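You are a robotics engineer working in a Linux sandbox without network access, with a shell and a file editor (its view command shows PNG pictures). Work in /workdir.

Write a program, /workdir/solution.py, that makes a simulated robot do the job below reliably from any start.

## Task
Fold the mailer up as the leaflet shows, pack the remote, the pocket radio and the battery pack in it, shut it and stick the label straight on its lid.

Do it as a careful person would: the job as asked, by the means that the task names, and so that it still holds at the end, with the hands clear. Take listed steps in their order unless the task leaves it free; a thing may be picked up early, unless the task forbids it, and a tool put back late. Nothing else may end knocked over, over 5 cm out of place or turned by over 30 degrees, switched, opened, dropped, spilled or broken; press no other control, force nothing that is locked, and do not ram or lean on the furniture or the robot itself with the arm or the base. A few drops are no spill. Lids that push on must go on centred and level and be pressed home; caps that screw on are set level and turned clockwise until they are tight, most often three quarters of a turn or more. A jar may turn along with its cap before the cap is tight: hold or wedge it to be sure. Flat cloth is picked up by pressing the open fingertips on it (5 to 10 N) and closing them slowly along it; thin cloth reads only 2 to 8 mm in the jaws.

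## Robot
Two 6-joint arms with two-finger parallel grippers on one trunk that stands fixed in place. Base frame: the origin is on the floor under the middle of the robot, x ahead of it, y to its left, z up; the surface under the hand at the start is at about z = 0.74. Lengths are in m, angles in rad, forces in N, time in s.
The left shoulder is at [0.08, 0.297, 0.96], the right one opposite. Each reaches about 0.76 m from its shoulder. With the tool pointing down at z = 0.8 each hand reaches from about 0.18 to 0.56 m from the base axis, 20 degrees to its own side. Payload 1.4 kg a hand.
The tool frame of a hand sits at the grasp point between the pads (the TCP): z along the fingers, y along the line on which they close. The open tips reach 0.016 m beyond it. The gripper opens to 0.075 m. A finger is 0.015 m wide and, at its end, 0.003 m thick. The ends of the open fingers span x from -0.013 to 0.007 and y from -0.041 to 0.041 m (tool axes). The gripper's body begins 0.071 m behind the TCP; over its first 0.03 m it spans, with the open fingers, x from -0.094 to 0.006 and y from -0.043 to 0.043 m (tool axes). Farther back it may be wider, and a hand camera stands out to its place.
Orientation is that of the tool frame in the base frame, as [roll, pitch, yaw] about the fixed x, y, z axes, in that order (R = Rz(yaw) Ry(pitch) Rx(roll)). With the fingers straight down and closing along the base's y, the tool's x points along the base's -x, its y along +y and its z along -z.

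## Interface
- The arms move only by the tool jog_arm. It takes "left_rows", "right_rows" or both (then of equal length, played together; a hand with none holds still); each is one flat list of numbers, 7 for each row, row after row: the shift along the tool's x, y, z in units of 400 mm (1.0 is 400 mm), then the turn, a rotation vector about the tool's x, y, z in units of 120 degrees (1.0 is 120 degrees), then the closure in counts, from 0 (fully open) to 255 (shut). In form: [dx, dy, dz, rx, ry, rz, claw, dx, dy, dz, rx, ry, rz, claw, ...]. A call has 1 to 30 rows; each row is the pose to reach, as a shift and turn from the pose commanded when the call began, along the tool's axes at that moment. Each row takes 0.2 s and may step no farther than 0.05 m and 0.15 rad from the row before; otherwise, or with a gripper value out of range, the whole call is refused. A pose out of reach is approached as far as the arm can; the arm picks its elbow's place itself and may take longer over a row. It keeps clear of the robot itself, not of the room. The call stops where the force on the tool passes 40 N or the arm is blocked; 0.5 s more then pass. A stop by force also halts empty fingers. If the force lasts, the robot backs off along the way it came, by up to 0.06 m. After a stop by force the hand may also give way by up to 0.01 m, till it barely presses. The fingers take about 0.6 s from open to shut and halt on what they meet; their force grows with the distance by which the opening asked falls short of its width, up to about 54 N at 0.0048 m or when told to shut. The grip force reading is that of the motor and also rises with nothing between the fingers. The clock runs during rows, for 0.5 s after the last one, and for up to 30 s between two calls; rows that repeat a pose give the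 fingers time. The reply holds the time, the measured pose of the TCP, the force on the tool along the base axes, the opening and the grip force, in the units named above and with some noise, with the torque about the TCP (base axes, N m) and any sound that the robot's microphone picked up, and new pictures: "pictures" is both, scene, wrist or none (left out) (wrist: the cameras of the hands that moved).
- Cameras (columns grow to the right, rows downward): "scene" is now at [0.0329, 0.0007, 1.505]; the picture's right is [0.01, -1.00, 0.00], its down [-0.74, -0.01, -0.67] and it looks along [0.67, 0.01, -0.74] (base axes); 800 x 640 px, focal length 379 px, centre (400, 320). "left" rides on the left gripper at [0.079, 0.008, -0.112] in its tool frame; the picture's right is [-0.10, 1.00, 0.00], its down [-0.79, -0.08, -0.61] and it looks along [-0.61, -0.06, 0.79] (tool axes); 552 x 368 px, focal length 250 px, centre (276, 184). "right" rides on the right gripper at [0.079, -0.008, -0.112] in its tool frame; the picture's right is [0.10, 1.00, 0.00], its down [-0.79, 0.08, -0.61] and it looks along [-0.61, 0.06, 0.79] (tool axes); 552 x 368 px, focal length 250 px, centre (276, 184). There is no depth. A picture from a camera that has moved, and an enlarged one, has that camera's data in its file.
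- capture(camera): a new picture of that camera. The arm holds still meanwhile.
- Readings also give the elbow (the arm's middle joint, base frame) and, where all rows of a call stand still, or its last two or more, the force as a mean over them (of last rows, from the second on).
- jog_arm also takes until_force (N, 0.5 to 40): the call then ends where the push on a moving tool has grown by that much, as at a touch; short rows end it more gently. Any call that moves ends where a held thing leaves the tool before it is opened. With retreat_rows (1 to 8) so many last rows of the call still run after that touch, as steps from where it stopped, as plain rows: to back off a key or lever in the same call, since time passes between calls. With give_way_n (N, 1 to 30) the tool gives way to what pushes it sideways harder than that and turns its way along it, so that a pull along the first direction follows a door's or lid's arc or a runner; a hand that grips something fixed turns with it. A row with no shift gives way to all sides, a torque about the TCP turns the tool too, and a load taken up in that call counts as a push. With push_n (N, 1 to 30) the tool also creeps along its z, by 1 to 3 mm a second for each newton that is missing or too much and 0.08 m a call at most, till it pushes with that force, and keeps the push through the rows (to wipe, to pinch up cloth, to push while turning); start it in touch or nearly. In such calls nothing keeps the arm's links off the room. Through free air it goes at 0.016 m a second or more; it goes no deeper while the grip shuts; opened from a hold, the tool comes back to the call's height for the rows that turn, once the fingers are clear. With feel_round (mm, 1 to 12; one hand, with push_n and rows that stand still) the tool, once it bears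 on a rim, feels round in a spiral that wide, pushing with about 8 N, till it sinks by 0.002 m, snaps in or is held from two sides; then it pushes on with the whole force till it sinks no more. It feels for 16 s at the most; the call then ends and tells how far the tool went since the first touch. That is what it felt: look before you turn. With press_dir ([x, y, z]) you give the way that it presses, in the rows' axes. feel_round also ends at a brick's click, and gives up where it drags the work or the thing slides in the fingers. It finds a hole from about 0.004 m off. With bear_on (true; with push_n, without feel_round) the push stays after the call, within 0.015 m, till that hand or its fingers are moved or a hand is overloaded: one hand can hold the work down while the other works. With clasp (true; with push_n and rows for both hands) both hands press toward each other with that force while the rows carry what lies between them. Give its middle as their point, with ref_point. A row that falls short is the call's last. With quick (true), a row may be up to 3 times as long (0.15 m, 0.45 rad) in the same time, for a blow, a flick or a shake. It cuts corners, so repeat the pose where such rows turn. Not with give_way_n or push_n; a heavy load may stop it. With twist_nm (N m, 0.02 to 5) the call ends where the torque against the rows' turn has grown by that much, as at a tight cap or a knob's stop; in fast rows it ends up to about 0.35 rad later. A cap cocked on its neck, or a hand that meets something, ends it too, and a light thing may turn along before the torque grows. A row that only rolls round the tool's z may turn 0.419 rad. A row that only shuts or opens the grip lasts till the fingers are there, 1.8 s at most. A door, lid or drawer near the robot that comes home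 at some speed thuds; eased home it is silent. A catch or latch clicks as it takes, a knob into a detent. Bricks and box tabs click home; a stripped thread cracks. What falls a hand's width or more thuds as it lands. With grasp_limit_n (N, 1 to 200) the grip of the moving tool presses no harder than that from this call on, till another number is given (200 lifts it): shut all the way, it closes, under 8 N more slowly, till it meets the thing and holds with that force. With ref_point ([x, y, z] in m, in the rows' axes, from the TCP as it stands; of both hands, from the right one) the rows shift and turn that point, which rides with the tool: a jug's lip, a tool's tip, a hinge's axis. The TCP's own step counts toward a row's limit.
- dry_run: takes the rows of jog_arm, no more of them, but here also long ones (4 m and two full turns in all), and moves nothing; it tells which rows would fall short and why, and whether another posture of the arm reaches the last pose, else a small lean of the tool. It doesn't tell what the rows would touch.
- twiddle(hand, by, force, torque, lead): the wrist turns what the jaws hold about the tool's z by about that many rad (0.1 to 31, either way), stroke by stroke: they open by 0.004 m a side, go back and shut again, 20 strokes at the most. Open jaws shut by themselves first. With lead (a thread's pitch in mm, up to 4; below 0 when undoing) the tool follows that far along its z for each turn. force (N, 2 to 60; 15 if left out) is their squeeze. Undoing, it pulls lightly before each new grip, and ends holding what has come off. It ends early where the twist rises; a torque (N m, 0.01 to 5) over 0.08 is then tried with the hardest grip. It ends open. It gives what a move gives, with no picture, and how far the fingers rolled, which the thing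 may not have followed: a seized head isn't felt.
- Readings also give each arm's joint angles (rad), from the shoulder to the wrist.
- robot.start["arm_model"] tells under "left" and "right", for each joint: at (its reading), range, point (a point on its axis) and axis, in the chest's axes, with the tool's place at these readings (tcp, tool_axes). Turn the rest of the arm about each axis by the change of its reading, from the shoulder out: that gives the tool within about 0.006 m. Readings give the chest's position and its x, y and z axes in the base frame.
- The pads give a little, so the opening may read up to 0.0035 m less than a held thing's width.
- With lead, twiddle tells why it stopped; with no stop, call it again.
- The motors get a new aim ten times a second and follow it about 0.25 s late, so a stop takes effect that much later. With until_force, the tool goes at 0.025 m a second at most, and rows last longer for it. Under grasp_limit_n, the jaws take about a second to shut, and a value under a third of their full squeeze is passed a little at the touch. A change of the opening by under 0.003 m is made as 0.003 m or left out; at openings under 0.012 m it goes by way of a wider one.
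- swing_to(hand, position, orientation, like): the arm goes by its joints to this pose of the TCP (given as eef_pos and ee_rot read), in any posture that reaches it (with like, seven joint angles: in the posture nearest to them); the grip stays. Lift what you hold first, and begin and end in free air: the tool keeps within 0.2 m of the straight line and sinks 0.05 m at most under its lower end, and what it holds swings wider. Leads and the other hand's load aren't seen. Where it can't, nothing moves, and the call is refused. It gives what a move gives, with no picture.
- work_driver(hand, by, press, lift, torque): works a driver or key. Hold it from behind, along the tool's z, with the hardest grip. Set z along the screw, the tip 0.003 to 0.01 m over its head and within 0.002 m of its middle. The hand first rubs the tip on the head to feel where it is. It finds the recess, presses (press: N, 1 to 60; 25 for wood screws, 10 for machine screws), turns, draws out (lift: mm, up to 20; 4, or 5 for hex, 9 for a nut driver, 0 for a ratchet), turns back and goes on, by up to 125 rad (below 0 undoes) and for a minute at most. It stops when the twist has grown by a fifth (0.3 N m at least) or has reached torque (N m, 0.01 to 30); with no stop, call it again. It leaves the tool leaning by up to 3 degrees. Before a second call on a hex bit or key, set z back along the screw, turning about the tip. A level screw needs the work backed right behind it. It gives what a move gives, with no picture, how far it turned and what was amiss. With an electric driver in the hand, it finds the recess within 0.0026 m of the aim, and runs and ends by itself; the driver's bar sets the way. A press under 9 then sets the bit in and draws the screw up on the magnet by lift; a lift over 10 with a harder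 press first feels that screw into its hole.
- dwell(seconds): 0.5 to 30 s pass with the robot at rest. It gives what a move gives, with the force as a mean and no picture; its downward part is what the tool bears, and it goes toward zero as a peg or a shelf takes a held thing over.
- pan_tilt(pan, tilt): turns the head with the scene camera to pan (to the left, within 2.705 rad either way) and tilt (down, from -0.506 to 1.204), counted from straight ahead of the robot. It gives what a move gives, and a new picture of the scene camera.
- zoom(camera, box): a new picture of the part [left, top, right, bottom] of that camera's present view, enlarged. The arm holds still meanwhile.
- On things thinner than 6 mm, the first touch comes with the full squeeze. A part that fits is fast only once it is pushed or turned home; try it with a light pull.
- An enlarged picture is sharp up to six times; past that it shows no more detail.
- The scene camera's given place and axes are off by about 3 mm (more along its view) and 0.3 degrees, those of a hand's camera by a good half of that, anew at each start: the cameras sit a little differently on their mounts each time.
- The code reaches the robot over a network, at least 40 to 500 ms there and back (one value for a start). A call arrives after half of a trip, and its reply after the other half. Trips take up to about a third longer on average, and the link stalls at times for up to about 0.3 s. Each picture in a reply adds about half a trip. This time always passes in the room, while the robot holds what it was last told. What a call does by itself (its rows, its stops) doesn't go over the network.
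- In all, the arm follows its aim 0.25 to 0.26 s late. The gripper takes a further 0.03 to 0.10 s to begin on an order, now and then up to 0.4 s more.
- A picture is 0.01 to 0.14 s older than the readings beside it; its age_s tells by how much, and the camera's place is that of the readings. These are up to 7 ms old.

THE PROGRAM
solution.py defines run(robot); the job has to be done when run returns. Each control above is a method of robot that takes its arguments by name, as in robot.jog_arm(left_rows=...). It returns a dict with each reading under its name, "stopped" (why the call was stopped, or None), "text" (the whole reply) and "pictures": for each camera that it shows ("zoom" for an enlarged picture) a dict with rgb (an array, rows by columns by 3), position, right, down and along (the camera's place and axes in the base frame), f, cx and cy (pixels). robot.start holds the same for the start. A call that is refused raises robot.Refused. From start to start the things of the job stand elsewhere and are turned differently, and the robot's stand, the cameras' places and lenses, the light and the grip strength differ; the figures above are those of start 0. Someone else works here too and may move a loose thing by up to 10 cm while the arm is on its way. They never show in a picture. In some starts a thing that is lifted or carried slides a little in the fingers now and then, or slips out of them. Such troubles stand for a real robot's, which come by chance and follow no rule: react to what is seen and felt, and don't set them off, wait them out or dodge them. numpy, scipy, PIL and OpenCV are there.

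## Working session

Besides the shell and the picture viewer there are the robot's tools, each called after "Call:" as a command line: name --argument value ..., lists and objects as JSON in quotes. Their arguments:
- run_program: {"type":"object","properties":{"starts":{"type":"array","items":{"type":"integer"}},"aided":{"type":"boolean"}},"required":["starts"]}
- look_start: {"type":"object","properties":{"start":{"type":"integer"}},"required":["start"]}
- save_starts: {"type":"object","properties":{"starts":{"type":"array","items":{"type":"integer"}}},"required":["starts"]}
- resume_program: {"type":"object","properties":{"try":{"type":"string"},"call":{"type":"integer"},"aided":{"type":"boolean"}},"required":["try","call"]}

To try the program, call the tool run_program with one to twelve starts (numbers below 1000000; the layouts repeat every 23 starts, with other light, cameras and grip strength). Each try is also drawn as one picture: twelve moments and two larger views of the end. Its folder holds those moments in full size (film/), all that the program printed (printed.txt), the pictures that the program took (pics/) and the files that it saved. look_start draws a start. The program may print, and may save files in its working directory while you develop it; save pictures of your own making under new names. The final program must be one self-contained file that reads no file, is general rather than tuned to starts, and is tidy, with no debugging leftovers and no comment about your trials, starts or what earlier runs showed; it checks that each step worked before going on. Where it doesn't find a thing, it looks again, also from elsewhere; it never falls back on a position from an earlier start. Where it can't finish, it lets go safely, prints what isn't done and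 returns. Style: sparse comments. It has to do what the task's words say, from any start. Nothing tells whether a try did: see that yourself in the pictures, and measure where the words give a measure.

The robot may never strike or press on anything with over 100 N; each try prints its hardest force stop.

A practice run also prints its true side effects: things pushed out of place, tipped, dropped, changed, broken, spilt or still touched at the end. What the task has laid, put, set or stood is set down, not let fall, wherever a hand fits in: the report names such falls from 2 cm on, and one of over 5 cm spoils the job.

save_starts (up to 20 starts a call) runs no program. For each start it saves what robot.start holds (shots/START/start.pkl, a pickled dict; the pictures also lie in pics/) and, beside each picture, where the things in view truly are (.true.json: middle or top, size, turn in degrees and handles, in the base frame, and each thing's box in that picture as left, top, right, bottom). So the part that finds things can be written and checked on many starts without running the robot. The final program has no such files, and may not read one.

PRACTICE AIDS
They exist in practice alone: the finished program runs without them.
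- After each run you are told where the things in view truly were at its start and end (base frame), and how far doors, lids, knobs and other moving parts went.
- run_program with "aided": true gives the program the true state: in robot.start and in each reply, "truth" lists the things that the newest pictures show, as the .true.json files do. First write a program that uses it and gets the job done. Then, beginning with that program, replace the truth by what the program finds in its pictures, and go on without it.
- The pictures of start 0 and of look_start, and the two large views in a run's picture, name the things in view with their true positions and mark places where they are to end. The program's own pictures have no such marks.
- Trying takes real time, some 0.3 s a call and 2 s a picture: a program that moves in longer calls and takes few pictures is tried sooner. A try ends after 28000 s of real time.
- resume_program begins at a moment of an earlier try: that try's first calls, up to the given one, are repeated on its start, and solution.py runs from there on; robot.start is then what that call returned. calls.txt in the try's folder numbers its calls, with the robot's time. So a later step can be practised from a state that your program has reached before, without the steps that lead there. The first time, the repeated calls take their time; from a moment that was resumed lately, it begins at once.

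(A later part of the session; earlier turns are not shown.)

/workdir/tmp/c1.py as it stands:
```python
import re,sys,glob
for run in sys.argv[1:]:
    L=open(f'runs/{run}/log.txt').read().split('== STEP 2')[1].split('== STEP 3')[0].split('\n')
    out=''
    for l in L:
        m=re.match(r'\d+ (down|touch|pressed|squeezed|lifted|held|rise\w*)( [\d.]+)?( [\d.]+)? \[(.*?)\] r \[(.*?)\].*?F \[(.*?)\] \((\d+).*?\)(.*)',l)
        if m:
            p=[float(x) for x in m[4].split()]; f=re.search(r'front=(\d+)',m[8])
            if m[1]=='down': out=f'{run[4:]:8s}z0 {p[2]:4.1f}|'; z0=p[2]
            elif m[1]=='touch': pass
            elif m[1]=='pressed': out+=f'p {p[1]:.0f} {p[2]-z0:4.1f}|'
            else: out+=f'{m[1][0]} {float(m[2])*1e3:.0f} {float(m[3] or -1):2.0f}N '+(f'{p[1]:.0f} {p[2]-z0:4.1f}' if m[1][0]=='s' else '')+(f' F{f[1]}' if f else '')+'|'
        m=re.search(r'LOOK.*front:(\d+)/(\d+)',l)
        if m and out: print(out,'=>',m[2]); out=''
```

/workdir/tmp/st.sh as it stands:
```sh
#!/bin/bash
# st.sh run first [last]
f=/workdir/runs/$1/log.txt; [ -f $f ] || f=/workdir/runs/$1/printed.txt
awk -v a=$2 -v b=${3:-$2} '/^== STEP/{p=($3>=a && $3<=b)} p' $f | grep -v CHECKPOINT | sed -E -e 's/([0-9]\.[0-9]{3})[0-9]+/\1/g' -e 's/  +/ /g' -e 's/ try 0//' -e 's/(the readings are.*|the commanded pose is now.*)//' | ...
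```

```bash
cd /workdir && cat tmp/e059.py; echo ------; cat tmp/e060.py; ls runs/059_start* -d runs/060_start* | tr '\n' ' '; ls runs/060_start*/ | head -30; cat tmp/c9.py
```

```text
V1 = ((0.5, 71.8), (2.5, 68.6), (5, 65.4), (8, 62.2), (11.5, 59), (15, 59))
V2 = ((2, 71.8), (4.5, 68.6), (7.5, 65.4), (11, 62.2), (15, 59))
V3 = ((0, 71.8), (1, 71.8), (2, 68.6), (3, 68.6), (4, 65.4), (5.5, 65.4), (7, 62.2), (9, 62.2), (12, 59), (15, 59))
VARIANTS = dict(A=(0, 1, 20, None), B=(-1, 2, 20, V1), C=(-1, 5, 20, V1), D=(0, 5, 20, V2), E=(-1, 5, 26, V1), F=(-1, 5, 20, V3), G=(0, 5, 20, None), H=(0, 2, 20, V2))
def trial(job, key):
    bot, arm = job.bot, job.right
    a0, fy, fz, rows = VARIANTS[key]
    def pinch(x, y, z, tilt):
        return by_corner(job, job.tool((0, 0, 0), 90, tilt, -90), arm.gap, (x, y, z), 22)
    def near_pad():
        return apply(inv(job.B) @ arm.now, [0.0065, -np.sign(arm.now[:3, 1] @ job.way(0, 1, 0)) * arm.gap / 2, TIP]) * 1000
    def follow_pad():
        job.B = shifted(job.B, job.way(0, near_pad()[1] - edge, 0) / 1000)
    def turned(angle):
        return hinge(job.at(0, -64, 1.5), job.way(-1, 0, 0), rad(angle)) @ pinch(x, edge, 0, 3)
    def lifted(angle, fy=fy):
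        return arm.pressing(turned(angle), job.way(0, fy, -fz), job.at(x, -60, 3))
    edge = front_edge(0)[0]
    go(job, arm, pinch(30, -137, 35, 8), OPEN)
    bot.move({arm: pinch(30, -137, 6, 8)})
    bot.settle({arm: pinch(30, -137, 6, 8)}, 0.002, 1)
    bot.move({arm: arm.pressing(pinch(30, -137, 0, 8), -1.5 * UP, job.at(30, -137, 0))}, speed=0.04, rest=1)
    z0 = near_pad()[2]; b0 = np.array(truth(bot.reply)['mailer']['centre']); f0 = angles_of(bot.reply)['front']
    for ahead in (3, 8, 13, 18):
        bot.move({arm: arm.pressing(pinch(38 + ahead, edge + ahead, 0, 8), job.way(1.5, 1.5, -1.5), job.at(41, edge, 0))}, speed=0.04)
        if near_pad()[1] > edge + 1.5:
            break
    follow_pad()
    x = near_pad()[0]
    bot.move({arm: [arm.pressing(pinch(x, edge, 0, 3), job.way(0, 0.5, -4)), lifted(a0, 1), lifted(a0)]}, speed=0.08, grasp_limit_n=28)
    p = near_pad(); b1 = np.array(truth(bot.reply)['mailer']['centre'])
    if rows is None:
        bot.move({arm: (lifted(0), claw_for(0.065))}, rest=2)
        follow_pad()
        bot.move({arm: [(lifted(a), claw_for(g)) for a, g in ((7, 0.062), (15, 0.059))]}, speed=0.07, heed_slips=True)
    else:
        follow_pad()
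        bot.move({arm: [(lifted(a), claw_for(g / 1000)) for a, g in rows]}, heed_slips=True)
    b2 = np.array(truth(bot.reply)['mailer']['centre'])
    print(f'TRIAL {key} f0 {f0:.1f} p {p[1]:.0f} {p[2] - z0:.1f} -> F {angles_of(bot.reply)["front"]:.0f} gap {arm.gap * 1e3:.1f} {bot.reply["right_gripper_force"]:.0f}N slid {(b1 - b0)[0] * 1e3:.0f} {(b2 - b0)[0] * 1e3:.0f} {bot.reply["stopped"] or ""}')
    bot.move({arm: (shifted(arm.now, 0.002 * UP), claw_for(0.059))})
    bot.grip({arm: OPEN}, grasp_limit_n=200)
    bot.move({arm: [shifted(arm.aim, job.way(0, -0.012, 0.015)), pinch(x, -150, 70, 0)]})
    job.look(front=1)
def run(robot):
    job = dev_run(robot, 0, 2, quiet=True)
    keys = list(VARIANTS); np.random.default_rng(int(job.B[0, 3] * 1e6)).shuffle(keys)
    for key in keys:
        try:
            bring(job, 'work', None)
            go(job, job.left, rest_pose(job.left))
            trial(job, key)
        except Trouble as t:
            print('TRIAL', key, 'trouble', t)
            withdraw(job); job.look()
------
S0 = (65, ((7, 62), (15, 59)))
S1 = (69, ((5, 65.8), (10, 62.6), (15, 59)))
S2 = (68.6, ((2.5, 68.6), (5, 65.4), (7.5, 65.4), (10, 62.2), (12.5, 62.2), (15, 59)))
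VARIANTS = dict(A=(S0, 0, 20, 0), B=(S0, -10, 20, 0), C=(S1, 0, 20, 0), D=(S1, 22, 20, 0), E=(S1, -10, 20, 0), F=(S2, 0, 20, 0), G=(S0, 0, 24, 0), H=(S0, 22, 24, 1))
def trial(job, key):
    bot = job.bot
    (pre, rows), lean, fz, swap = VARIANTS[key]
    arm = job.left if (job.B[1, 3] > 0.04) != swap else job.right
    s = side_of(job, arm)[0]; cx = 0.0065 if lean >= 0 else -0.006
    def pinch(x, y, z, tilt):
        R = rot(job.way(0, rad(s * lean), 0)) @ inward(job, arm, (0, 0, 0), 90, tilt, -90)[:3, :3]
        return pose(R, job.at(s * x, y, z) - R @ vec(cx, -np.sign(R[:, 1] @ job.way(0, 1, 0)) * arm.gap / 2, TIP))
    def near_pad():
        return apply(inv(job.B) @ arm.now, [cx, -np.sign(arm.now[:3, 1] @ job.way(0, 1, 0)) * arm.gap / 2, TIP]) * 1000 * [s, 1, 1]
    def follow_pad():
        job.B = shifted(job.B, job.way(0, near_pad()[1] - edge, 0) / 1000)
    def turned(angle):
        return hinge(job.at(0, -64, 1.5), job.way(-1, 0, 0), rad(angle)) @ pinch(x, edge, 0, 3)
    def lifted(angle):
        return arm.pressing(turned(angle), job.way(0, 3, -fz), job.at(s * x, -60, 3))
    edge = front_edge(0)[0]
    go(job, other(job, arm), rest_pose(other(job, arm)))
    go(job, arm, pinch(30, -137, 35, 8), OPEN)
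    bot.move({arm: pinch(30, -137, 6, 8)})
    bot.settle({arm: pinch(30, -137, 6, 8)}, 0.002, 1)
    bot.move({arm: arm.pressing(pinch(30, -137, 0, 8), -1.5 * UP, job.at(s * 30, -137, 0))}, speed=0.04, rest=1)
    z0 = near_pad()[2]; b0 = np.array(truth(bot.reply)['mailer']['centre']); f0 = angles_of(bot.reply)['front']
    for ahead in (3, 8, 13, 18):
        bot.move({arm: arm.pressing(pinch(38 + ahead, edge + ahead, 0, 8), job.way(1.5 * s, 1.5, -1.5), job.at(s * 41, edge, 0))}, speed=0.04)
        if near_pad()[1] > edge + 1.5:
            break
    follow_pad()
    x = near_pad()[0]
    bot.move({arm: [arm.pressing(pinch(x, edge, 0, 3), job.way(0, 0.5, -4)), lifted(0)]}, speed=0.06, grasp_limit_n=28)
    p = near_pad(); b1 = np.array(truth(bot.reply)['mailer']['centre'])
    bot.move({arm: (lifted(0), claw_for(pre / 1000))}, rest=2)
    mid = f'{arm.gap * 1e3:.1f} {bot.reply[arm.hand + "_gripper_force"]:.0f}N w{angles_of(bot.reply)["front"]:.1f}'
    follow_pad()
    bot.move({arm: [(lifted(a), claw_for(g / 1000)) for a, g in rows]}, speed=0.075, heed_slips=True)
    b2 = np.array(truth(bot.reply)['mailer']['centre'])
    print(f'TRIAL {key} {arm.hand[0]} f0 {f0:.1f} p {p[1]:.0f} {p[2] - z0:.1f} {mid} -> F {angles_of(bot.reply)["front"]:.0f} gap {arm.gap * 1e3:.1f} {bot.reply[arm.hand + "_gripper_force"]:.0f}N slid {(b1 - b0)[0] * 1e3:.0f} {(b2 - b0)[0] * 1e3:.0f} {bot.reply["stopped"] or ""}')
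    bot.move({arm: (shifted(arm.now, 0.002 * UP), claw_for(0.059))})
    bot.grip({arm: OPEN}, grasp_limit_n=200)
    bot.move({arm: [shifted(arm.aim, job.way(0, -0.012, 0.015)), pinch(x, -150, 70, 0)]})
    job.look(front=1)
def run(robot):
    job = dev_run(robot, 0, 2, quiet=True)
    keys = list(VARIANTS); np.random.default_rng(int(job.B[0, 3] * 1e6)).shuffle(keys)
    for key in keys:
        try:
            bring(job, 'work', None)
            trial(job, key)
        except Trouble as t:
            print('TRIAL', key, 'trouble', t)
            withdraw(job); job.look()
    save('log', _log)
runs/059_start1 runs/059_start11 runs/059_start12 runs/059_start14 runs/059_start15 runs/059_start16 runs/059_start19 runs/059_start21 runs/059_start22 runs/059_start6 runs/059_start7 runs/059_start9 runs/060_start1 runs/060_start11 runs/060_start12 runs/060_start14 runs/060_start19 runs/060_start21 runs/060_start7 runs/060_start9 runs/060_start1/:
calls.txt
ck_1.pkl
ck_2.pkl
film
film.png
log.pkl
log.txt
pics
printed.txt
sheet0.jpg
sheet1.jpg
solution.py
v103.pkl
v103.png
v116.pkl
v116.png
v122.pkl
v122.png
v128.pkl
v128.png
v140.pkl
v140.png
v153.pkl
v153.png
v166.pkl
v166.png
v172.pkl
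v172.png
v178.pkl
exec(open('tmp/lib.py').read())
for run,n,k in (('058_start13',318,18),('058_start15',88,1),('058_start1',276,14)):
    L=logof(run); job=load(run,k)
    for i in (n-1,n,n+1):
        e=L[i]
        for a in job.bot.arms:
            if np.abs(e[a.hand]['q']-L[i-1][a.hand]['q']).max()<0.002 if i-1 in L else False: continue
            q=e[a.hand]['q']; b=a.balls(q,e[a.hand]['gap'])
            g={nm:gap_to_blocks(b,[bl]) for nm,bl in [('table',FIXED[0]),('stand',FIXED[1])]+list(job.things.items())}
            print(run,i,e['name'],a.hand,'q',q.round(2),'tip',_f(apply(a.true(q),[0,0,TIP])*1e3),'F',e[a.hand]['F'],' '.join('%s:%.0f/%s'%(nm,v.min()*1e3,bname(v.argmin())) for nm,v in g.items() if v.min()<0.03))
    print([l for l in open(f'runs/{run}/calls.txt') if l.startswith(str(n))][0][:200]); print([l for l in open(f'runs/{run}/log.txt') if f'! {n} ' in l][0][:400])
```

```bash
cd /workdir && python3 tmp/c1.py $(ls runs | grep -E "^05[128]" ) 2>&1 | cut -c1-170 | tail -70; for d in runs/060_start*; do echo $d; cut -c1-170 $d/printed.txt | tail -14; done
```

```text
Traceback (most recent call last):
  File "/workdir/tmp/c1.py", line 3, in <module>
    L=open(f'runs/{run}/log.txt').read().split('== STEP 2')[1].split('== STEP 3')[0].split('\n')
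      ~~~~^^^^^^^^^^^^^^^^^^^^^^^
FileNotFoundError: [Errno 2] No such file or directory: 'runs/051_start0/log.txt'
runs/060_start1
runs/060_start11
runs/060_start12
runs/060_start14
runs/060_start19
runs/060_start21
runs/060_start7
runs/060_start9
```

```bash
cd /workdir && for d in runs/060_start*; do echo $d; grep TRIAL $d/log.txt | cut -c7-120 | sort; done; for v in A B C D E F G H; do echo -n "059 $v: "; cat runs/059_start*/log.txt | grep "TRIAL $v" | sed -E 's/.*-> F ([0-9-]+).*/\1/' | tr '\n' ' '; echo; done;  python3 tmp/c1.py $(ls runs | grep -E "^05[28]" ) 2>&1 | cut -c1-170 | tail -60
```

```text
runs/060_start1
A l f0 -0.0 p -131 -1.8 67.8 13N w0.0 -> F 14 gap 61.2 13N slid 9 11 
B l f0 0.6 p -131 -2.1 66.6 11N w0.4 -> F 15 gap 61.0 10N slid 7 8 
C l f0 0.1 p -131 -2.2 70.6 10N w0.3 -> F 14 gap 61.7 14N slid 8 10 
D l f0 0.2 p -129 -1.6 68.6 0N w0.1 -> F 1 gap 58.9 0N slid 14 14 
E l f0 0.6 p -132 -2.4 70.6 9N w0.0 -> F 0 gap 60.8 0N slid 7 8 
F trouble a hand met something
G l f0 -0.0 p -131 -2.0 68.2 16N w0.1 -> F 14 gap 62.3 9N slid 6 8 
H trouble a hand met something
runs/060_start11
A r f0 0.1 p -132 -1.3 67.8 13N w0.1 -> F 13 gap 61.2 10N slid 6 10 
B r f0 0.0 p -132 -2.0 67.0 12N w0.1 -> F 13 gap 60.5 9N slid 8 12 
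C r f0 -0.0 p -131 -1.5 71.7 15N w0.0 -> F 0 gap 59.2 0N slid 8 12 
D r f0 0.0 p -127 -1.6 70.3 6N w0.4 -> F 1 gap 58.3 0N slid 11 13 
E r f0 0.3 p -132 -1.7 71.0 10N w0.3 -> F 13 gap 61.0 11N slid 7 10 
F r f0 0.1 p -132 -1.9 71.5 14N w0.1 -> F 14 gap 61.5 9N slid 7 11 
G trouble a hand met something
H l f0 -0.0 p -134 -4.0 67.8 14N w0.1 -> F 14 gap 61.0 11N slid 6 7 
runs/060_start12
A r f0 0.2 p -132 -2.9 68.8 20N w0.1 -> F 14 gap 62.4 10N slid 2 4 
B r f0 0.7 p -131 -3.1 67.5 12N w0.5 -> F 15 gap 61.4 9N slid 7 8 
C r f0 0.0 p -132 -2.7 70.4 8N w0.1 -> F 0 gap 58.2 0N slid 7 11 
D r f0 -0.0 p -130 -2.6 70.7 8N w0.1 -> F 0 gap 58.6 0N slid 11 13 
E trouble a hand met something
F r f0 0.1 p -132 -3.1 71.0 12N w0.0 -> F 0 gap 57.9 0N slid 4 8 
G r f0 0.1 p -132 -3.5 67.8 15N w0.2 -> F 0 gap 58.2 0N slid 6 9 
H l f0 0.2 p -132 -5.6 67.2 10N w0.6 -> F 13 gap 61.4 9N slid 6 7 
runs/060_start14
A r f0 -0.0 p -132 -2.0 66.1 9N w0.3 -> F 0 gap 58.2 0N slid 7 13 
B r f0 0.1 p -131 -2.1 66.9 13N w0.3 -> F 14 gap 61.0 9N slid 8 11 
C trouble a hand met something
D r f0 -0.0 p -128 -1.9 70.3 5N w0.1 -> F 0 gap 58.2 0N slid 9 11 
E r f0 0.1 p -131 -2.0 70.3 6N w0.0 -> F 13 gap 61.0 10N slid 9 12 
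F r f0 0.1 p -131 -1.9 71.4 17N w0.2 -> F 13 gap 60.5 10N slid 8 11 
G r f0 0.0 p -132 -2.3 67.2 13N w0.7 -> F 13 gap 61.6 14N slid 5 8 
H l f0 -0.0 p -127 -2.8 66.9 8N w0.4 -> F 0 gap 59.6 0N slid 19 21 
runs/060_start19
A trouble a hand met something
B r f0 0.6 p -132 -2.7 67.9 14N w0.9 -> F 15 gap 61.4 16N slid 5 7 
C r f0 -0.0 p -131 -2.7 71.5 14N w0.1 -> F 14 gap 61.7 17N slid 5 7 
D r f0 0.3 p -128 -2.5 70.6 5N w0.5 -> F 0 gap 59.8 0N slid 12 15 
E r f0 0.3 p -132 -2.8 71.5 12N w0.3 -> F 14 gap 60.7 17N slid 6 9 
F trouble a hand met something
G r f0 0.0 p -132 -2.8 68.6 21N w0.6 -> F 14 gap 61.9 16N slid 7 9 
H l f0 0.1 p -134 -4.3 67.7 15N w1.2 -> F 14 gap 62.2 15N slid 7 8 
runs/060_start21
A trouble a hand met something
B r f0 0.1 p -132 -2.0 66.1 8N w0.4 -> F 14 gap 61.2 14N slid 3 5 
C trouble a hand met something
D trouble a hand met something
E r f0 0.1 p -131 -2.0 69.3 5N w0.1 -> F 14 gap 61.2 10N slid 6 8 
F r f0 0.1 p -132 -1.5 71.3 15N w0.1 -> F 14 gap 60.6 6N slid 3 6 
G r f0 0.0 p -132 -2.5 69.0 17N w0.0 -> F 13 gap 62.1 18N slid 8 10 
H l f0 0.0 p -133 -2.2 67.9 16N w0.4 -> F 14 gap 61.2 11N slid 7 9 
runs/060_start7
A r f0 0.1 p -132 -3.4 66.6 10N w0.6 -> F 14 gap 60.3 7N slid 7 11 
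B r f0 0.1 p -132 -4.4 66.9 11N w0.1 -> F 14 gap 61.6 12N slid 4 6 
C r f0 0.3 p -132 -3.8 71.3 15N w0.3 -> F 14 gap 60.5 7N slid 6 10 
D r f0 0.2 p -133 -3.0 71.3 9N w0.5 -> F 0 gap 58.9 0N slid 4 7 
E r f0 0.2 p -132 -4.0 70.8 8N w0.2 -> F 13 gap 61.0 9N slid 5 7 
F r f0 -0.0 p -133 -3.5 71.0 14N w0.1 -> F 1 gap 58.0 0N slid 6 8 
G r f0 0.1 p -133 -4.8 68.5 16N w0.6 -> F 14 gap 62.2 11N slid 6 9 
H l f0 0.1 p -129 -2.2 66.4 6N w0.0 -> F 0 gap 57.8 0N slid 14 14 
runs/060_start9
A r f0 -0.6 p -132 -1.5 67.1 11N w0.0 -> F 13 gap 61.8 14N slid 5 8 
B r f0 -0.7 p -132 -1.6 66.7 9N w0.1 -> F 14 gap 60.9 8N slid 4 6 
C r f0 0.1 p -131 -1.6 70.4 6N w0.0 -> F 13 gap 60.5 6N slid 6 10 
D r f0 -0.0 p -128 -1.9 69.5 3N w0.1 -> F 0 gap 59.0 0N slid 9 11 
E trouble a hand met something
F r f0 -0.0 p -131 -1.6 70.2 12N w0.0 -> F 14 gap 61.6 14N slid 6 9 
G trouble a hand met something
H l f0 -0.0 p -131 -2.3 67.1 7N w0.2 -> F 13 gap 60.7 11N slid 11 13 
059 A: 0 14 0 TRIAL A trouble a hand met something 14 12 0 14 13 13 0 13 
059 B: 0 1 0 1 0 12 0 0 13 0 0 TRIAL B trouble a hand met something 
059 C: 0 0 0 13 14 TRIAL C trouble a hand met something 0 0 0 TRIAL C trouble a hand met something 0 0 
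059 D: 0 1 0 0 0 13 0 0 14 9 1 1 
059 E: TRIAL E trouble a hand met something TRIAL E trouble a hand met something TRIAL E trouble a hand met something 15 16 12 0 TRIAL E trouble a hand met something TRIAL E trouble a hand met something 13 TRIAL E trouble a hand met something 13 
059 F: 0 0 0 0 0 12 13 TRIAL F trouble a hand met something 14 TRIAL F trouble a hand met something 0 0 
059 G: 13 15 0 15 15 13 0 0 14 0 1 14 
059 H: TRIAL H trouble a hand met something 1 1 1 1 0 1 0 0 0 1 0 
start0  z0 -0.9|p -129 -2.1|s 66 -1N -127 -1.7|l 61 20N  F19|l 60 15N  F32|l 60 14N  F36| => 16
start1  z0  0.9|p -132 -3.5|s 66 -1N -128 -3.1|l 56  0N | => 0
start1  z0  0.8|p -131 -3.4|s 66 -1N -129 -3.2|l 60 15N  F19|l 60 14N  F32|l 60 14N | => 14
start1  z0  0.4|p -132 -3.1|s 67 -1N -130 -3.1|l 59 14N  F35|l 59 13N  F48|l 59 13N | => 24
start10 z0  0.5|p -129 -2.1|s 67 -1N -128 -2.0|l 60 15N  F19|l 60 14N  F32|l 60 14N  F44| => 21
start11 z0 -0.3|p -132 -1.4|s 67 -1N -130 -1.3|l 58  0N |l 58  0N | => 0
start11 z0 -0.3|p -131 -1.7|s 67 -1N -129 -1.4|l 60 18N  F20|l 60 17N  F33|l 60 17N | => 14
start11 z0 -0.3|p -132 -1.7|s 67 -1N -129 -1.6|l 59 11N  F34|l 59 10N  F47|l 59 11N  F43| => 21
start2  z0 -0.0|p -127 -1.9|s 66 -1N -126 -1.6|l 60 21N  F20|l 60 18N  F33|l 60 17N  F41| => 19
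start3  z0  0.8|p -133 -2.5|s 66 -1N -130 -1.9|l 60 17N  F20|l 60 17N  F33|l 60 16N  F46| => 23
start4  z0 -0.4|p -133 -2.5|s 66 -1N -130 -2.6|l 60 15N  F20|l 60 15N  F32|l 60 15N  F44| => 21
start5  z0 -0.3|p -133 -1.3|s 68 -1N -132 -1.2|l 60 18N  F20|l 60 17N  F32|l 60 15N  F46| => 22
start6  z0 -0.5|p -129 -0.9|s 66 -1N -127 -0.7|l 61 20N  F20|l 60 17N  F34|l 60 17N | => 14
start6  z0 -0.8|p -129 -0.3|s 67 -1N -127 -0.3|l 60 23N  F34|l 59 17N  F48|l 59 17N  F42| => 20
start7  z0 -0.2|p -136 -3.4|s 67 -1N -134 -3.0|l 58  0N |l 58  0N |l 58  0N | => 0
start7  z0 -0.0|p -136 -3.4|s 67 -1N -135 -3.0|l 58  0N |l 58  0N |l 58  0N | => 0
start7  z0 -0.6|p -136 -3.6|s 67 -1N -133 -3.2|l 58  0N | => 0
start7  z0 -0.5|p -135 -3.5|s 67 -1N -132 -3.1|l 57  0N | => 0
start7  z0 -0.4|p -136 -4.5|s 67 -1N -132 -3.6|l 59 15N  F19|l 56  0N  F3| => 6
start8  z0 -0.8|p -130 -1.4|s 67 -1N -129 -1.2|l 60 21N  F20|l 60 20N  F34|l 60 19N  F43| => 20
start9  z0 -0.0|p -130 -1.5|s 66 -1N -127 -1.5|l 60 17N  F19|l 56  0N  F3| => 5
start9  z0 -0.0|p -132 -2.0|s 66 -1N -129 -1.5 F7|l 60 17N  F27|l 60 18N  F41|l 60 16N  F44| => 21
start1  z0  0.4|p -132 -4.6|s 72  2N -131 -4.1|s 69  5N -128 -3.0|s 65  6N -127 -3.0|s 63 11N -127 -1.6|l 59 14N  F18|l 56  0N  F0| => 3
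start1  z0  0.5|p -136 -4.5|s 71  0N -135 -4.3|s 68  0N -134 -3.5|s 66 10N -132 -3.2|s 63 10N -131 -2.0|l 56  0N  F0| => 3
start1  z0  0.3|p -134 -3.5|s 72  5N -132 -3.5|s 70 10N -132 -1.9|s 64  1N -130  0.0 F6|s 63 13N -130  1.8|l 60 15N  F23|l 60 14N  F36|l 60 13N  F40| => 19
start12 z0 -0.2|p -135 -3.6|s 71  0N -134 -3.2|s 68  4N -132 -2.5|s 67 11N -131 -1.2|s 60  0N -129  0.7|l 57  0N | => 0
start12 z0 -0.0|p -135 -4.2|s 71  0N -135 -4.1|s 68  0N -133 -2.9|s 66  6N -132 -2.8|s 63  8N -131 -1.2|l 56  0N | => 0
start12 z0 -0.1|p -133 -2.6|s 73  7N -133 -2.4|s 68  3N -130 -1.0|s 67 10N -130  0.2 F3|s 61  0N -128  2.3 F0|l 57  0N | => 0
start12 z0 -0.1|p -136 -4.3|s 71  0N -136 -4.3|s 68  0N -134 -3.0|s 65  0N -135 -2.9|s 62  7N -133 -2.6|l 56  0N | => 0
start12 z0 -0.4|p -132 -2.6|s 72  2N -132 -2.9|s 69  8N -131 -1.9|s 66  7N -130 -0.2|s 61  0N -128  1.9|l 56  0N | => 0
start13 z0  0.0|p -132 -2.6|s 71  0N -131 -2.1|s 68  0N -129 -1.6|s 66 11N -128 -1.0|s 63 10N -128  1.0|l 60 15N  F19|l 56  0N  F5| => 6
start13 z0 -0.0|p -133 -2.5|s 71  0N -133 -2.7|s 68  0N -131 -1.5|s 64  2N -130 -1.6|s 63 16N -129 -0.7 F9|l 60 18N  F28|l 60 18N  F42|l 59 16N  F49| => 24
start14 z0 -0.2|p -133 -3.0|s 71  0N -132 -2.5|s 68  0N -130 -1.8|s 67 12N -129 -1.3|s 63 14N -128  1.3|l 57  0N | => 0
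start14 z0 -0.5|p -131 -2.5|s 71  0N -131 -2.8|s 68  0N -129 -1.7|s 64  0N -129 -1.5|s 63 10N -128 -0.7|l 56  0N | => 0
start14 z0 -0.2|p -130 -1.8|s 73  7N -130 -1.9|s 69  8N -129 -0.6|s 66  9N -128  0.8|s 60  0N -126  2.7|l 56  0N | => 0
start14 z0 -0.4|p -133 -3.0|s 71  0N -133 -3.1|s 68  0N -131 -1.8|s 64  0N -131 -2.2|s 62  5N -131 -2.1|l 56  0N | => 0
start14 z0 -0.2|p -133 -2.8|s 72  5N -131 -2.0|s 71 12N -130 -1.5|s 67 14N -129  0.4|s 63  8N -128  2.1 F3|l 56  0N  F0| => 0
start15 z0 -0.2|p -137 -4.5|s 72  2N -135 -3.4|s 70 13N -134 -2.5|s 67 14N -132 -0.7|s 63 16N -131  0.8 F3|l 60 16N  F20|l 59 14N  F31|l 59 13N  F28| => 10
start15 z0 -0.4|p -136 -4.8|s 71  0N -136 -4.6|s 68  0N -134 -3.2|s 66 12N -133 -2.7|s 63 15N -132 -1.0|l 61 18N  F30|l 60 13N  F34|l 60 12N  F30| => 14
start15 z0 -0.3|p -134 -3.2|s 74 11N -133 -3.0|s 70 11N -132 -1.0|s 66 11N -131  1.3 F15|s 62  7N -130  3.3|l 60 19N  F32|l 60 18N  F46|l 60 17N | => 21
start16 z0  0.3|p -132 -4.1|s 72  0N -132 -3.9|s 68  5N -129 -3.1|s 66 10N -129 -2.3|s 62  7N -127 -0.6|l 57  0N | => 0
start16 z0  0.4|p -134 -3.6|s 71  0N -135 -4.1|s 68  0N -133 -3.4|s 66  9N -132 -3.3|s 62  7N -131 -1.9|l 56  0N | => 0
start16 z0  0.3|p -129 -3.3|s 72  5N -129 -3.0|s 70 13N -128 -2.1|s 66  5N -128 -0.8|s 63  9N -127  1.2 F3|l 57  0N  F0| => 0
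start16 z0  0.2|p -133 -4.3|s 71  0N -132 -3.5|s 68  0N -132 -3.0|s 65  0N -132 -3.0|s 62 10N -130 -2.9|l 56  0N | => 0
start16 z0  0.2|p -132 -3.0|s 73  6N -132 -3.4|s 69  8N -130 -2.6|s 65  6N -129 -1.1|s 63  8N -129  0.5 F3|l 57  0N  F0| => 0
start17 z0 -0.3|p -133 -3.0|s 71  0N -132 -3.0|s 70 11N -130 -1.7|s 65  8N -129 -0.9|s 64 14N -129  1.0 F3|l 60 18N  F20|l 60 18N  F33|l 60 15N  F47| => 23
start18 z0  0.8|p -133 -3.1|s 71  0N -131 -2.1|s 68  0N -130 -1.8|s 67 10N -129 -1.2|s 62  5N -128  0.6|l 60 14N  F19|l 60 14N  F32|l 60 14N  F44| => 21
start19 z0  0.3|p -133 -3.4|s 71  0N -133 -3.1|s 68  0N -131 -1.9|s 66 12N -130 -1.3|s 63 10N -129  0.6|l 57  0N | => 0
start19 z0  0.3|p -133 -3.5|s 71  0N -133 -3.4|s 68  0N -132 -2.3|s 65  0N -132 -2.1|s 64 15N -130 -0.7|l 57  0N | => 0
start19 z0  0.5|p -133 -2.7|s 73  6N -132 -2.7|s 70 11N -131 -1.1|s 66  8N -129  0.5|s 61  0N -127  2.1|l 56  0N | => 0
start19 z0  0.4|p -135 -4.0|s 71  0N -134 -3.8|s 68  0N -133 -3.0|s 65  0N -133 -3.0|s 61  5N -133 -2.6|l 57  0N | => 0
start19 z0  0.5|p -133 -2.7|s 72  3N -133 -2.5|s 71 13N -131 -1.5|s 66 12N -130  0.1 F3|s 63  7N -130  1.7|l 57  0N  F0| => 0
start20 z0  0.6|p -131 -3.0|s 71  0N -132 -3.7|s 68  0N -129 -2.4|s 66 11N -129 -1.9|s 63  9N -128  0.1|l 59 12N  F20|l 59 12N  F33|l 59 11N  F46| => 22
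start21 z0  0.5|p -135 -2.4|s 71  0N -135 -2.2|s 69  2N -132 -1.5|s 67 14N -131 -0.2|s 63 12N -130  2.4 F4|l 56  0N  F0| => 0
start21 z0  0.7|p -136 -2.8|s 71  0N -135 -2.6|s 68  0N -134 -1.6|s 66  8N -133 -1.2|s 63  9N -132  0.2|l 59 15N  F19|l 56  0N  F1| => 4
start21 z0  0.7|p -133 -1.7|s 73  6N -132 -1.7|s 69  8N -130  0.1|s 66  6N -129  1.3|s 64 12N -129  3.4 F8|l 60 20N  F24|l 60 19N  F38|l 60 16N  F49| => 24
start22 z0 -0.4|p -135 -3.8|s 72  3N -135 -4.0|s 69  9N -132 -2.8|s 66  9N -131 -1.5|s 62  9N -130 -0.3|l 57  0N | => 0
start22 z0 -0.1|p -135 -4.5|s 71  0N -135 -4.6|s 68  0N -134 -3.3|s 66 10N -132 -3.3|s 63 10N -131 -1.7|l 60 17N  F20|l 60 16N  F33|l 60 16N  F43| => 19
```

```bash
cd /workdir && W=170 tmp/st.sh 061_start24 3 5 | head -60; W=170 tmp/st.sh 061_start39 5 5 | head -26;  W=170 tmp/st.sh 061_start25 5 5 | head -24
```

```text
== STEP 3 crease the back wall
 choose the lid l [35.0, 0.4] room -0 slack 0.25 wingL:-0@0/fin9
111 seesaw r [30 -115 3] aim [37 -115 -15] F [4 -2 7] (412 132 -96 t11) front=11
113 under l [-102 222 53] aim [-104 222 51] F [-2 5 0] (413 132 -96 t8) front=19
 choose a place to hold the mailer r [0.0, 18.0, 140.0, 35.0, -60.0] room 13 slack 1.05
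115 hold r [1 16 2] aim [59 -29 -74] F [-2 1 14] (410 130 -96) wingL=11 back=8 lid=4
116 lifted l [-97 37 172] aim [-89 28 174] F [-2 7 -3] (410 130 -96) wingL=34 back=85 lid=8
120 LOOK17 share 0.90 at [415 129 -97] moved [-3 -3 -0] err [4 -1 -1] back:41/40 | back=40 wingL=16 lid=1
== STEP 4 raise the front wall
 choose the front wall l [20.0, 35.0, 20.0] room 10 slack 0.39
 choose a place to hold the mailer r [70.0, 0.0, 180.0, 20.0, 0.0] room -1 slack 0.94 arm:-1@0/fin13 front:-1@5/fin12
123 hold r [73 -2 2] aim [117 -34 -54] F [-1 -1 18] (411 130 -96) 
125 front 86 l [-37 -28 67] aim [-30 8 92] F [-1 -9 -3] (413 130 -97) front=88
129 LOOK18 share 0.86 at [418 129 -98] moved [3 1 -1] err [4 -1 0] front:48/49 | front=49
 choose the front wall l [20.0, 35.0, 20.0] room 11 slack 0.49
 choose a place to hold the mailer r [70.0, 32.0, 180.0, 28.0, 0.0] room 7 slack 0.97
132 hold r [74 30 2] aim [126 -9 -62] F [2 -4 18] (414 130 -98) 
134 front 140 l [-35 12 53] aim [-35 19 48] F [-1 -4 8] (416 131 -99) front=137 fearR=-4 fearL=-4
138 LOOK19 share 0.85 at [420 131 -99] moved [2 1 -1] err [4 -0 -0] front:78/79 | front=79 fearL=-1 fearR=-1
== STEP 5 raise the back wall
143 clamped 0.002 l [-19 -62 10] aim [-20 -64 10] F [-0 0 1] (420 130 -99 t1) front=89
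145 LOOK20 share 0.87 at [423 130 -99] moved [3 -1 -0] err [4 -1 -0] | 
147 carried l [-20 -66 6] aim [-43 -98 -15] F [1 1 18] (388 130 -90) 
148 LOOK21 share 0.87 at [393 129 -90] moved [3 -1 -0] err [5 -1 -0] | 
153 LOOK22 share 0.90 at [393 129 -90] moved [0 -0 -0] err [5 -1 -0] | front=79
 choose the lid l [16.0, 50.0, -90.0] room -4 slack 0.41 wingL:-4@2/fin8 lid:-3@12/body12 flap:-2@4/fin6
 choose a place to hold the mailer r [205.0, 10.0, 180.0, 20.0, 0.0] room -8 slack 1.08 wingR:-8@7/body1 feeder:-2@0/body12
156 hold r [208 6 2] aim [234 -28 -34] F [-1 -0 17] (388 130 -90) 
157 over (np.float64(202.216), np.float64(138.308)) l [-56 -84 139] aim [-57 -83 140] F [-2 4 0] (388 130 -90) 
158 slide 172 [169 136] trim [4 -4 6] l [-54 -54 122] aim [-54 -56 122] F [1 -3 0] (388 130 -90) 
159 slide 141 [139 133] trim [9 -5 10] l [-43 -28 105] aim [-44 -27 107] F [0 -4 0] (388 130 -90) back=34
160 slide 115 [112 131] trim [11 -5 13] l [-38 -7 89] aim [-39 -7 90] F [-1 5 0] (388 130 -90) 
161 slide 93 [92 132] trim [14 -8 16] l [-36 5 72] aim [-36 4 73] F [-0 -4 1] (388 130 -90) 
162 slide 78 [78 134] trim [18 -10 19] l [-32 13 60] aim [-32 13 61] F [-1 -6 1] (388 130 -90) 
163 slide 63 [63 136] trim [23 -11 22] l [-28 21 48] aim [-29 21 48] F [-2 -7 1] (388 130 -90) 
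164 slide 56 [55 136] trim [25 -12 24] l [-26 27 43] aim [-28 26 43] F [-1 -4 2] (388 130 -90) 
165 pressed [70 147] trim [25 -11 21] l [-24 8 43] aim [-24 7 43] F [1 7 -2] (388 130 -90) 
166 pressed [64 157] trim [25 -12 22] l [-27 7 30] aim [-26 7 31] F [1 6 -1] (388 130 -90) 
167 pressed [60 161] trim [25 -13 23] l [-26 8 24] aim [-26 8 25] F [1 2 0] (388 130 -90) 
168 pressed [61 162] trim [25 -13 23] l [-26 7 25] aim [-25 8 26] F [-1 3 -1] (388 130 -90) 
169 pressed [61 161] trim [25 -13 23] l [-25 7 25] aim [-25 8 27] F [1 2 -1] (388 130 -90) 
170 pressed [62 161] trim [25 -14 23] l [-25 7 25] aim [-25 8 27] F [0 2 -1] (388 130 -90) 
173 LOOK23 share 0.89 unclear at [393 129 -90] moved [0 0 0] err [5 -1 -0] front:78/nan back:34/nan lid:-1/-1 bearL:-2/nan wingL:8/25 bearR:-24/-0 | wingL=25
176 LOOK24 try 1 share 0.89 unclear at [393 129 -90] moved [0 0 0] err [5 -1 -0] front:78/79 back:32/nan lid:2/nan bearL:-2/-0 bearR:-9/nan | 
raise the back wall: 53 degrees short
 choose the lid l [8.0, 58.0, -90.0] room -6 slack 0.22 wingL:-6@2/fin9
 choose a place to hold the mailer r [205.0, 10.0, 180.0, 20.0, 0.0] room -8 slack 1.08 wingR:-8@7/body1 feeder:-2@0/body12
179 hold r [205 7 2] aim [234 -28 -34] F [-2 2 17] (388 130 -90) 
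180 over (np.float64(202.394), np.float64(137.727)) l [-56 -83 141] aim [-57 -82 140] F [-0 -4 -1] (388 130 -90) 
181 slide 172 [167 136] trim [3 -3 7] l [-53 -53 121] aim [-54 -54 121] F [-1 -3 1] (388 130 -90) 
182 slide 141 [140 132] trim [5 -5 9] l [-44 -26 109] aim [-44 -27 108] F [1 -9 0] (388 130 -90) 
183 slide 115 [114 132] trim [9 -5 12] l [-37 -9 89] aim [-38 -9 90] F [-2 3 -0] (388 130 -90) 
184 slide 93 [91 132] trim [12 -7 14] l [-35 6 72] aim [-35 5 72] F [0 -7 1] (388 130 -90) 
185 slide 78 [78 134] trim [16 -8 17] l [-31 13 60] aim [-32 13 61] F [-2 -3 2] (388 130 -90) 
186 slide 63 [62 137] trim [21 -9 21] l [-27 22 47] aim [-30 22 48] F [-0 -1 1] (388 130 -90) 
187 slide 56 [56 134] trim [24 -10 22] l [-27 28 44] aim [-29 27 43] F [-0 2 -1] (388 130 -90) 
188 pressed [70 148] trim [25 -10 20] l [-24 6 42] aim [-25 9 43] F [0 6 -1] (388 130 -90) 
189 pressed [63 155] trim [25 -10 19] l [-26 9 32] aim [-27 10 31] F [-0 2 0] (388 130 -90) 
190 pressed [58 161] trim [25 -11 20] l [-26 11 24] aim [-27 11 24] F [0 1 0] (388 130 -90) 
191 pressed [58 161] trim [25 -11 21] l [-26 11 24] aim [-27 11 25] F [0 1 0] (388 130 -90) 
== STEP 5 raise the back wall
 choose the lid l [16.0, 50.0, -90.0] room -3 slack 0.20 wingL:-3@2/fin8 lid:-1@12/body12 flap:-1@4/fin9
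 choose a place to hold the mailer r [205.0, 10.0, 180.0, 35.0, 0.0] room 14 slack 1.00
147 hold r [207 7 3] aim [245 -32 -37] F [-1 1 19] (390 109 -93) 
148 over (np.float64(200.052), np.float64(137.780)) l [-57 -81 139] aim [-57 -82 139] F [-3 7 -0] (390 109 -93) wingR=-5
149 slide 172 [167 136] trim [4 -4 8] l [-54 -54 120] aim [-54 -54 121] F [-1 -4 1] (390 109 -93) 
150 slide 141 [137 132] trim [5 -6 11] l [-44 -24 107] aim [-44 -25 107] F [1 -9 -1] (390 109 -93) back=37
151 slide 115 [114 132] trim [9 -7 14] l [-38 -9 89] aim [-38 -8 90] F [-1 -9 -0] (390 109 -93) 
152 slide 93 [90 132] trim [10 -9 17] l [-35 7 71] aim [-34 5 71] F [-1 -2 2] (390 109 -93) 
153 slide 78 [76 134] trim [14 -10 20] l [-31 14 59] aim [-31 13 59] F [-0 -8 1] (390 109 -93) 
154 slide 63 [61 137] trim [18 -13 25] l [-29 22 46] aim [-29 22 46] F [-2 -10 1] (390 109 -93) 
155 slide 56 [55 136] trim [22 -15 25] l [-27 27 42] aim [-27 27 42] F [-1 -10 1] (390 109 -93) 
156 pressed [67 149] trim [25 -14 24] l [-22 8 40] aim [-22 9 40] F [-0 4 -0] (390 109 -93) 
157 pressed [58 153] trim [25 -14 24] l [-26 14 31] aim [-25 12 30] F [1 8 -1] (390 109 -93) 
158 pressed [55 159] trim [25 -14 24] l [-26 14 25] aim [-25 13 23] F [-1 1 -0] (390 109 -93) 
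159 pressed [55 159] trim [25 -15 24] l [-25 14 25] aim [-25 13 23] F [1 2 0] (390 109 -93) 
160 pressed [55 159] trim [25 -15 24] l [-25 14 25] aim [-25 13 24] F [0 2 -1] (390 109 -93) 
161 pressed [55 159] trim [25 -15 25] l [-25 14 25] aim [-25 13 24] F [0 0 -1] (390 109 -93) 
164 LOOK24 share 0.87 unclear at [400 113 -93] moved [0 0 0] err [10 4 0] front:78/nan back:38/nan lid:-2/-1 bearL:-2/nan wingL:5/29 bearR:-8/-0 | wingL=29
167 LOOK25 try 1 share 0.88 unclear at [400 113 -93] moved [1 0 0] err [10 4 0] front:78/79 back:38/nan lid:-2/nan bearL:-2/-0 bearR:-7/nan | 
raise the back wall: 47 degrees short
 choose the lid l [8.0, 58.0, -30.0] room -6 slack 0.03 wingL:-6@0/fin9 flap:-2@4/fin8
 choose a place to hold the mailer r [205.0, 10.0, 180.0, 35.0, 0.0] room 13 slack 1.00
170 hold r [208 8 3] aim [245 -32 -38] F [1 -0 19] (390 109 -93) 
171 over (np.float64(201.257), np.float64(137.892)) l [-56 -83 139] aim [-57 -83 139] F [-0 4 1] (390 109 -93) 
172 slide 172 [169 136] trim [5 -3 6] l [-52 -55 121] aim [-54 -55 122] F [0 -3 1] (390 109 -93) 
== STEP 5 raise the back wall
 choose the lid l [0.0, 58.0, -90.0] room -3 slack 0.21 wingL:-3@2/fin9
 choose a place to hold the mailer r [205.0, 10.0, 180.0, 35.0, 0.0] room 17 slack 0.62
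176 hold r [214 10 6] aim [228 -18 -34] F [-1 -1 24] (406 2 -90) 
177 over (np.float64(199.145), np.float64(137.397)) l [-56 -80 139] aim [-57 -82 138] F [-1 4 1] (406 2 -90) lid=7
178 slide 172 [165 136] trim [2 -4 8] l [-54 -51 119] aim [-54 -54 119] F [-2 -7 1] (406 2 -90) 
179 slide 141 [141 132] trim [6 -5 10] l [-43 -27 109] aim [-45 -27 106] F [-3 -8 2] (406 2 -90) back=129
180 slide 115 [115 131] trim [9 -6 11] l [-39 -8 91] aim [-40 -8 87] F [-4 -9 1] (406 2 -90) 
181 slide 93 [92 132] trim [11 -8 13] l [-35 6 73] aim [-36 5 67] F [-3 -10 1] (406 2 -90) lid=4
182 slide 78 [77 134] trim [15 -10 16] l [-32 14 60] aim [-33 14 53] F [0 4 1] (406 2 -90) back=133
183 slide 63 [63 135] trim [19 -12 18] l [-29 22 49] aim [-31 22 39] F [1 6 3] (406 2 -90) lid=1
184 slide 56 [62 136] trim [25 -15 17] l [-29 22 47] aim [-29 28 31] F [-5 -11 5] (406 2 -90) 
185 slide 56 [61 136] trim [25 -18 16] l [-29 23 47] aim [-25 34 30] F [-5 -8 5] (406 2 -90) 
186 slide 56 [53 135] trim [25 -17 19] l [-24 30 42] aim [-22 34 29] F [-3 -4 2] (406 2 -90) 
187 pressed [52 137] trim [22 -16 18] l [-22 28 40] aim [-20 12 32] F [-5 -7 3] (406 2 -90) back=136
188 pressed [51 140] trim [15 -14 14] l [-22 28 38] aim [-24 9 21] F [0 7 6] (406 2 -90) bearR=-4 bearL=-4
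189 pressed [51 142] trim [8 -12 8] l [-22 26 36] aim [-27 3 10] F [-0 5 6] (406 2 -90) back=140 bearR=-8 bearL=-8
190 pressed [52 144] trim [2 -11 2] l [-22 25 35] aim [-28 -4 4] F [-1 5 8] (406 2 -90) bearR=-12 bearL=-12
191 pressed [52 147] trim [-3 -9 -2] l [-22 23 33] aim [-30 -10 -2] F [-2 6 9] (406 2 -90) back=144 bearR=-17 bearL=-17
192 pressed [52 149] trim [-8 -8 -6] l [-22 22 31] aim [-32 -15 -6] F [-1 7 12] (406 2 -90) bearR=-21 bearL=-21
195 LOOK25 share 0.95 at [407 -1 -90] moved [-2 -0 1] err [3 -3 0] front:77/nan back:85/nan lid:-0/1 bearL:-6/-6 bearR:-6/-6 | bearR=-6 bearL=-6
```

```bash
cd /workdir && for d in runs/05[28]_start* runs/061_start*; do r=$(basename $d); W=150 tmp/st.sh $r 5 5 | awk -v r=$r '/choose the lid l/{c=$0} /hold r/{h=$0; sub(/.*\(/,"(",h); sub(/\).*/,")",h)} /LOOK.*back:/{if(c!=""){match($0,/back:[^ ]*/); print r, h, c, "=>", substr($0,RSTART,RLENGTH); c=""}}' | head -2; done | sed 's/choose the lid l//' | cut -c1-170; ls runs/061_start24/film | head -20; grep -n "" runs/061_start24/calls.txt | sed -n 156,159p | cut -c1-120
```

```text
052_start0 (394 29 -90)   [0.0, 58.0, -90.0] room -1 slack 0.28 wingL:-1@2/fin12 flap:-0@4/fin6 => back:87/nan
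052_start10 (404 3 -91)   [0.0, 58.0, -120.0] room 1 slack 0.05 wingL:1@1/fin12 => back:90/nan
052_start11 (429 -4 -90)   [0.0, 58.0, -120.0] room 2 slack 0.21 wingL:2@1/fin12 => back:89/nan
052_start3 (409 -4 -93)   [0.0, 58.0, -30.0] room 1 slack 0.09 wingL:1@1/fin12 => back:89/nan
052_start5 (398 -7 -89)   [0.0, 58.0, -90.0] room 1 slack 0.14 wingL:1@1/fin12 => back:96/nan
052_start6 (459 -2 -87)   [8.0, 58.0, -90.0] room 0 slack 0.37 wingL:0@1/fin12 flap:0@4/fin6 => back:83/nan
052_start6 (461 -2 -87)   [8.0, 58.0, -90.0] room 19 slack 0.37 => back:86/nan
052_start8 (384 4 -89)   [0.0, 58.0, -90.0] room 2 slack 0.18 wingL:2@1/fin12 => back:87/nan
052_start9 (446 -13 -91)   [8.0, 65.0, -30.0] room -2 slack 0.23 wingL:-2@1/fin12 flap:1@4/fin6 => back:3/nan
052_start9 (427 -7 -90)   [8.0, 58.0, -90.0] room -5 slack 0.24 wingL:-5@2/fin12 flap:1@4/fin6 => back:88/nan
058_start1 (425 125 -91)   [16.0, 50.0, -90.0] room -4 slack 0.30 wingL:-4@2/fin8 lid:-2@12/body12 flap:-1@4/fin6 => back:86/nan
058_start13 (403 0 -89)   [0.0, 58.0, -90.0] room -3 slack 0.33 wingL:-3@2/fin9 => back:87/nan
058_start17 (403 -1 -92)   [8.0, 58.0, -60.0] room -3 slack 0.45 wingL:-3@0/fin9 => back:87/nan
058_start18 (399 7 -90)   [8.0, 58.0, -60.0] room -4 slack 0.45 wingL:-4@0/fin9 => back:82/nan
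058_start18 (388 8 -87)   [-8.0, 58.0, -90.0] room 1 slack 0.04 wingL:1@1/fin9 => back:86/nan
058_start20 (408 0 -90)   [8.0, 58.0, -60.0] room -3 slack 0.40 wingL:-3@2/fin9 flap:-1@4/fin6 => back:87/nan
058_start21 (398 7 -90)   [8.0, 58.0, -60.0] room -3 slack 0.51 wingL:-3@0/fin9 flap:-1@4/fin6 => back:79/nan
058_start21 (378 3 -90)   [16.0, 50.0, -90.0] room -4 slack 0.67 wingL:-4@2/fin9 lid:-1@12/body12 flap:1@4/fin9 => back:84/nan
058_start22 (399 64 -91)   [8.0, 58.0, -60.0] room -4 slack 0.38 wingL:-4@2/fin9 => back:82/nan
058_start22 (390 66 -88)   [-8.0, 50.0, -30.0] room 2 slack 0.05 wingL:2@1/fin9 => back:86/nan
061_start24 (388 130 -90)   [16.0, 50.0, -90.0] room -4 slack 0.41 wingL:-4@2/fin8 lid:-3@12/body12 flap:-2@4/fin6 => back:34/nan
061_start24 (388 130 -90)   [8.0, 58.0, -90.0] room -6 slack 0.22 wingL:-6@2/fin9 => back:31/nan
061_start25 (406 2 -90)   [0.0, 58.0, -90.0] room -3 slack 0.21 wingL:-3@2/fin9 => back:85/nan
061_start28 (425 -6 -86)   [8.0, 58.0, -60.0] room -3 slack 0.39 wingL:-3@2/fin9 flap:0@4/fin6 => back:81/nan
061_start28 (413 -5 -83)   [-8.0, 58.0, -30.0] room 1 slack 0.05 wingL:1@1/fin9 => back:83/nan
061_start30 (429 -2 -89)   [8.0, 58.0, -90.0] room -4 slack 0.28 wingL:-4@2/fin9 => back:89/nan
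061_start32 (390 6 -89)   [0.0, 58.0, -90.0] room -3 slack 0.17 wingL:-3@2/fin8 flap:-2@4/fin6 => back:89/nan
061_start35 (433 3 -89)   [0.0, 58.0, -120.0] room -4 slack 0.17 wingL:-4@1/fin9 => back:85/nan
061_start35 (431 3 -89)   [0.0, 58.0, -120.0] room 9 slack 0.21 => back:87/nan
061_start38 (433 22 -89)   [16.0, 58.0, -60.0] room -6 slack 0.61 wingL:-6@2/fin9 flap:-1@4/fin6 => back:87/nan
061_start39 (390 109 -93)   [16.0, 50.0, -90.0] room -3 slack 0.20 wingL:-3@2/fin8 lid:-1@12/body12 flap:-1@4/fin9 => back:38/nan
061_start39 (390 109 -93)   [8.0, 58.0, -30.0] room -6 slack 0.03 wingL:-6@0/fin9 flap:-2@4/fin8 => back:39/nan
061_start42 (392 4 -90)   [0.0, 58.0, -90.0] room -4 slack 0.42 wingL:-4@2/fin9 => back:87/nan
00_0s.png
01_17s.png
02_43s.png
03_81s.png
04_104s.png
05_135s.png
06_170s.png
07_221s.png
08_278s.png
09_399s.png
10_501s.png
11_620s.png
156:156 348.3 s jog_arm
157:157 353.7 s jog_arm
158:158 355.1 s jog_arm
159:159 356.5 s jog_arm
```

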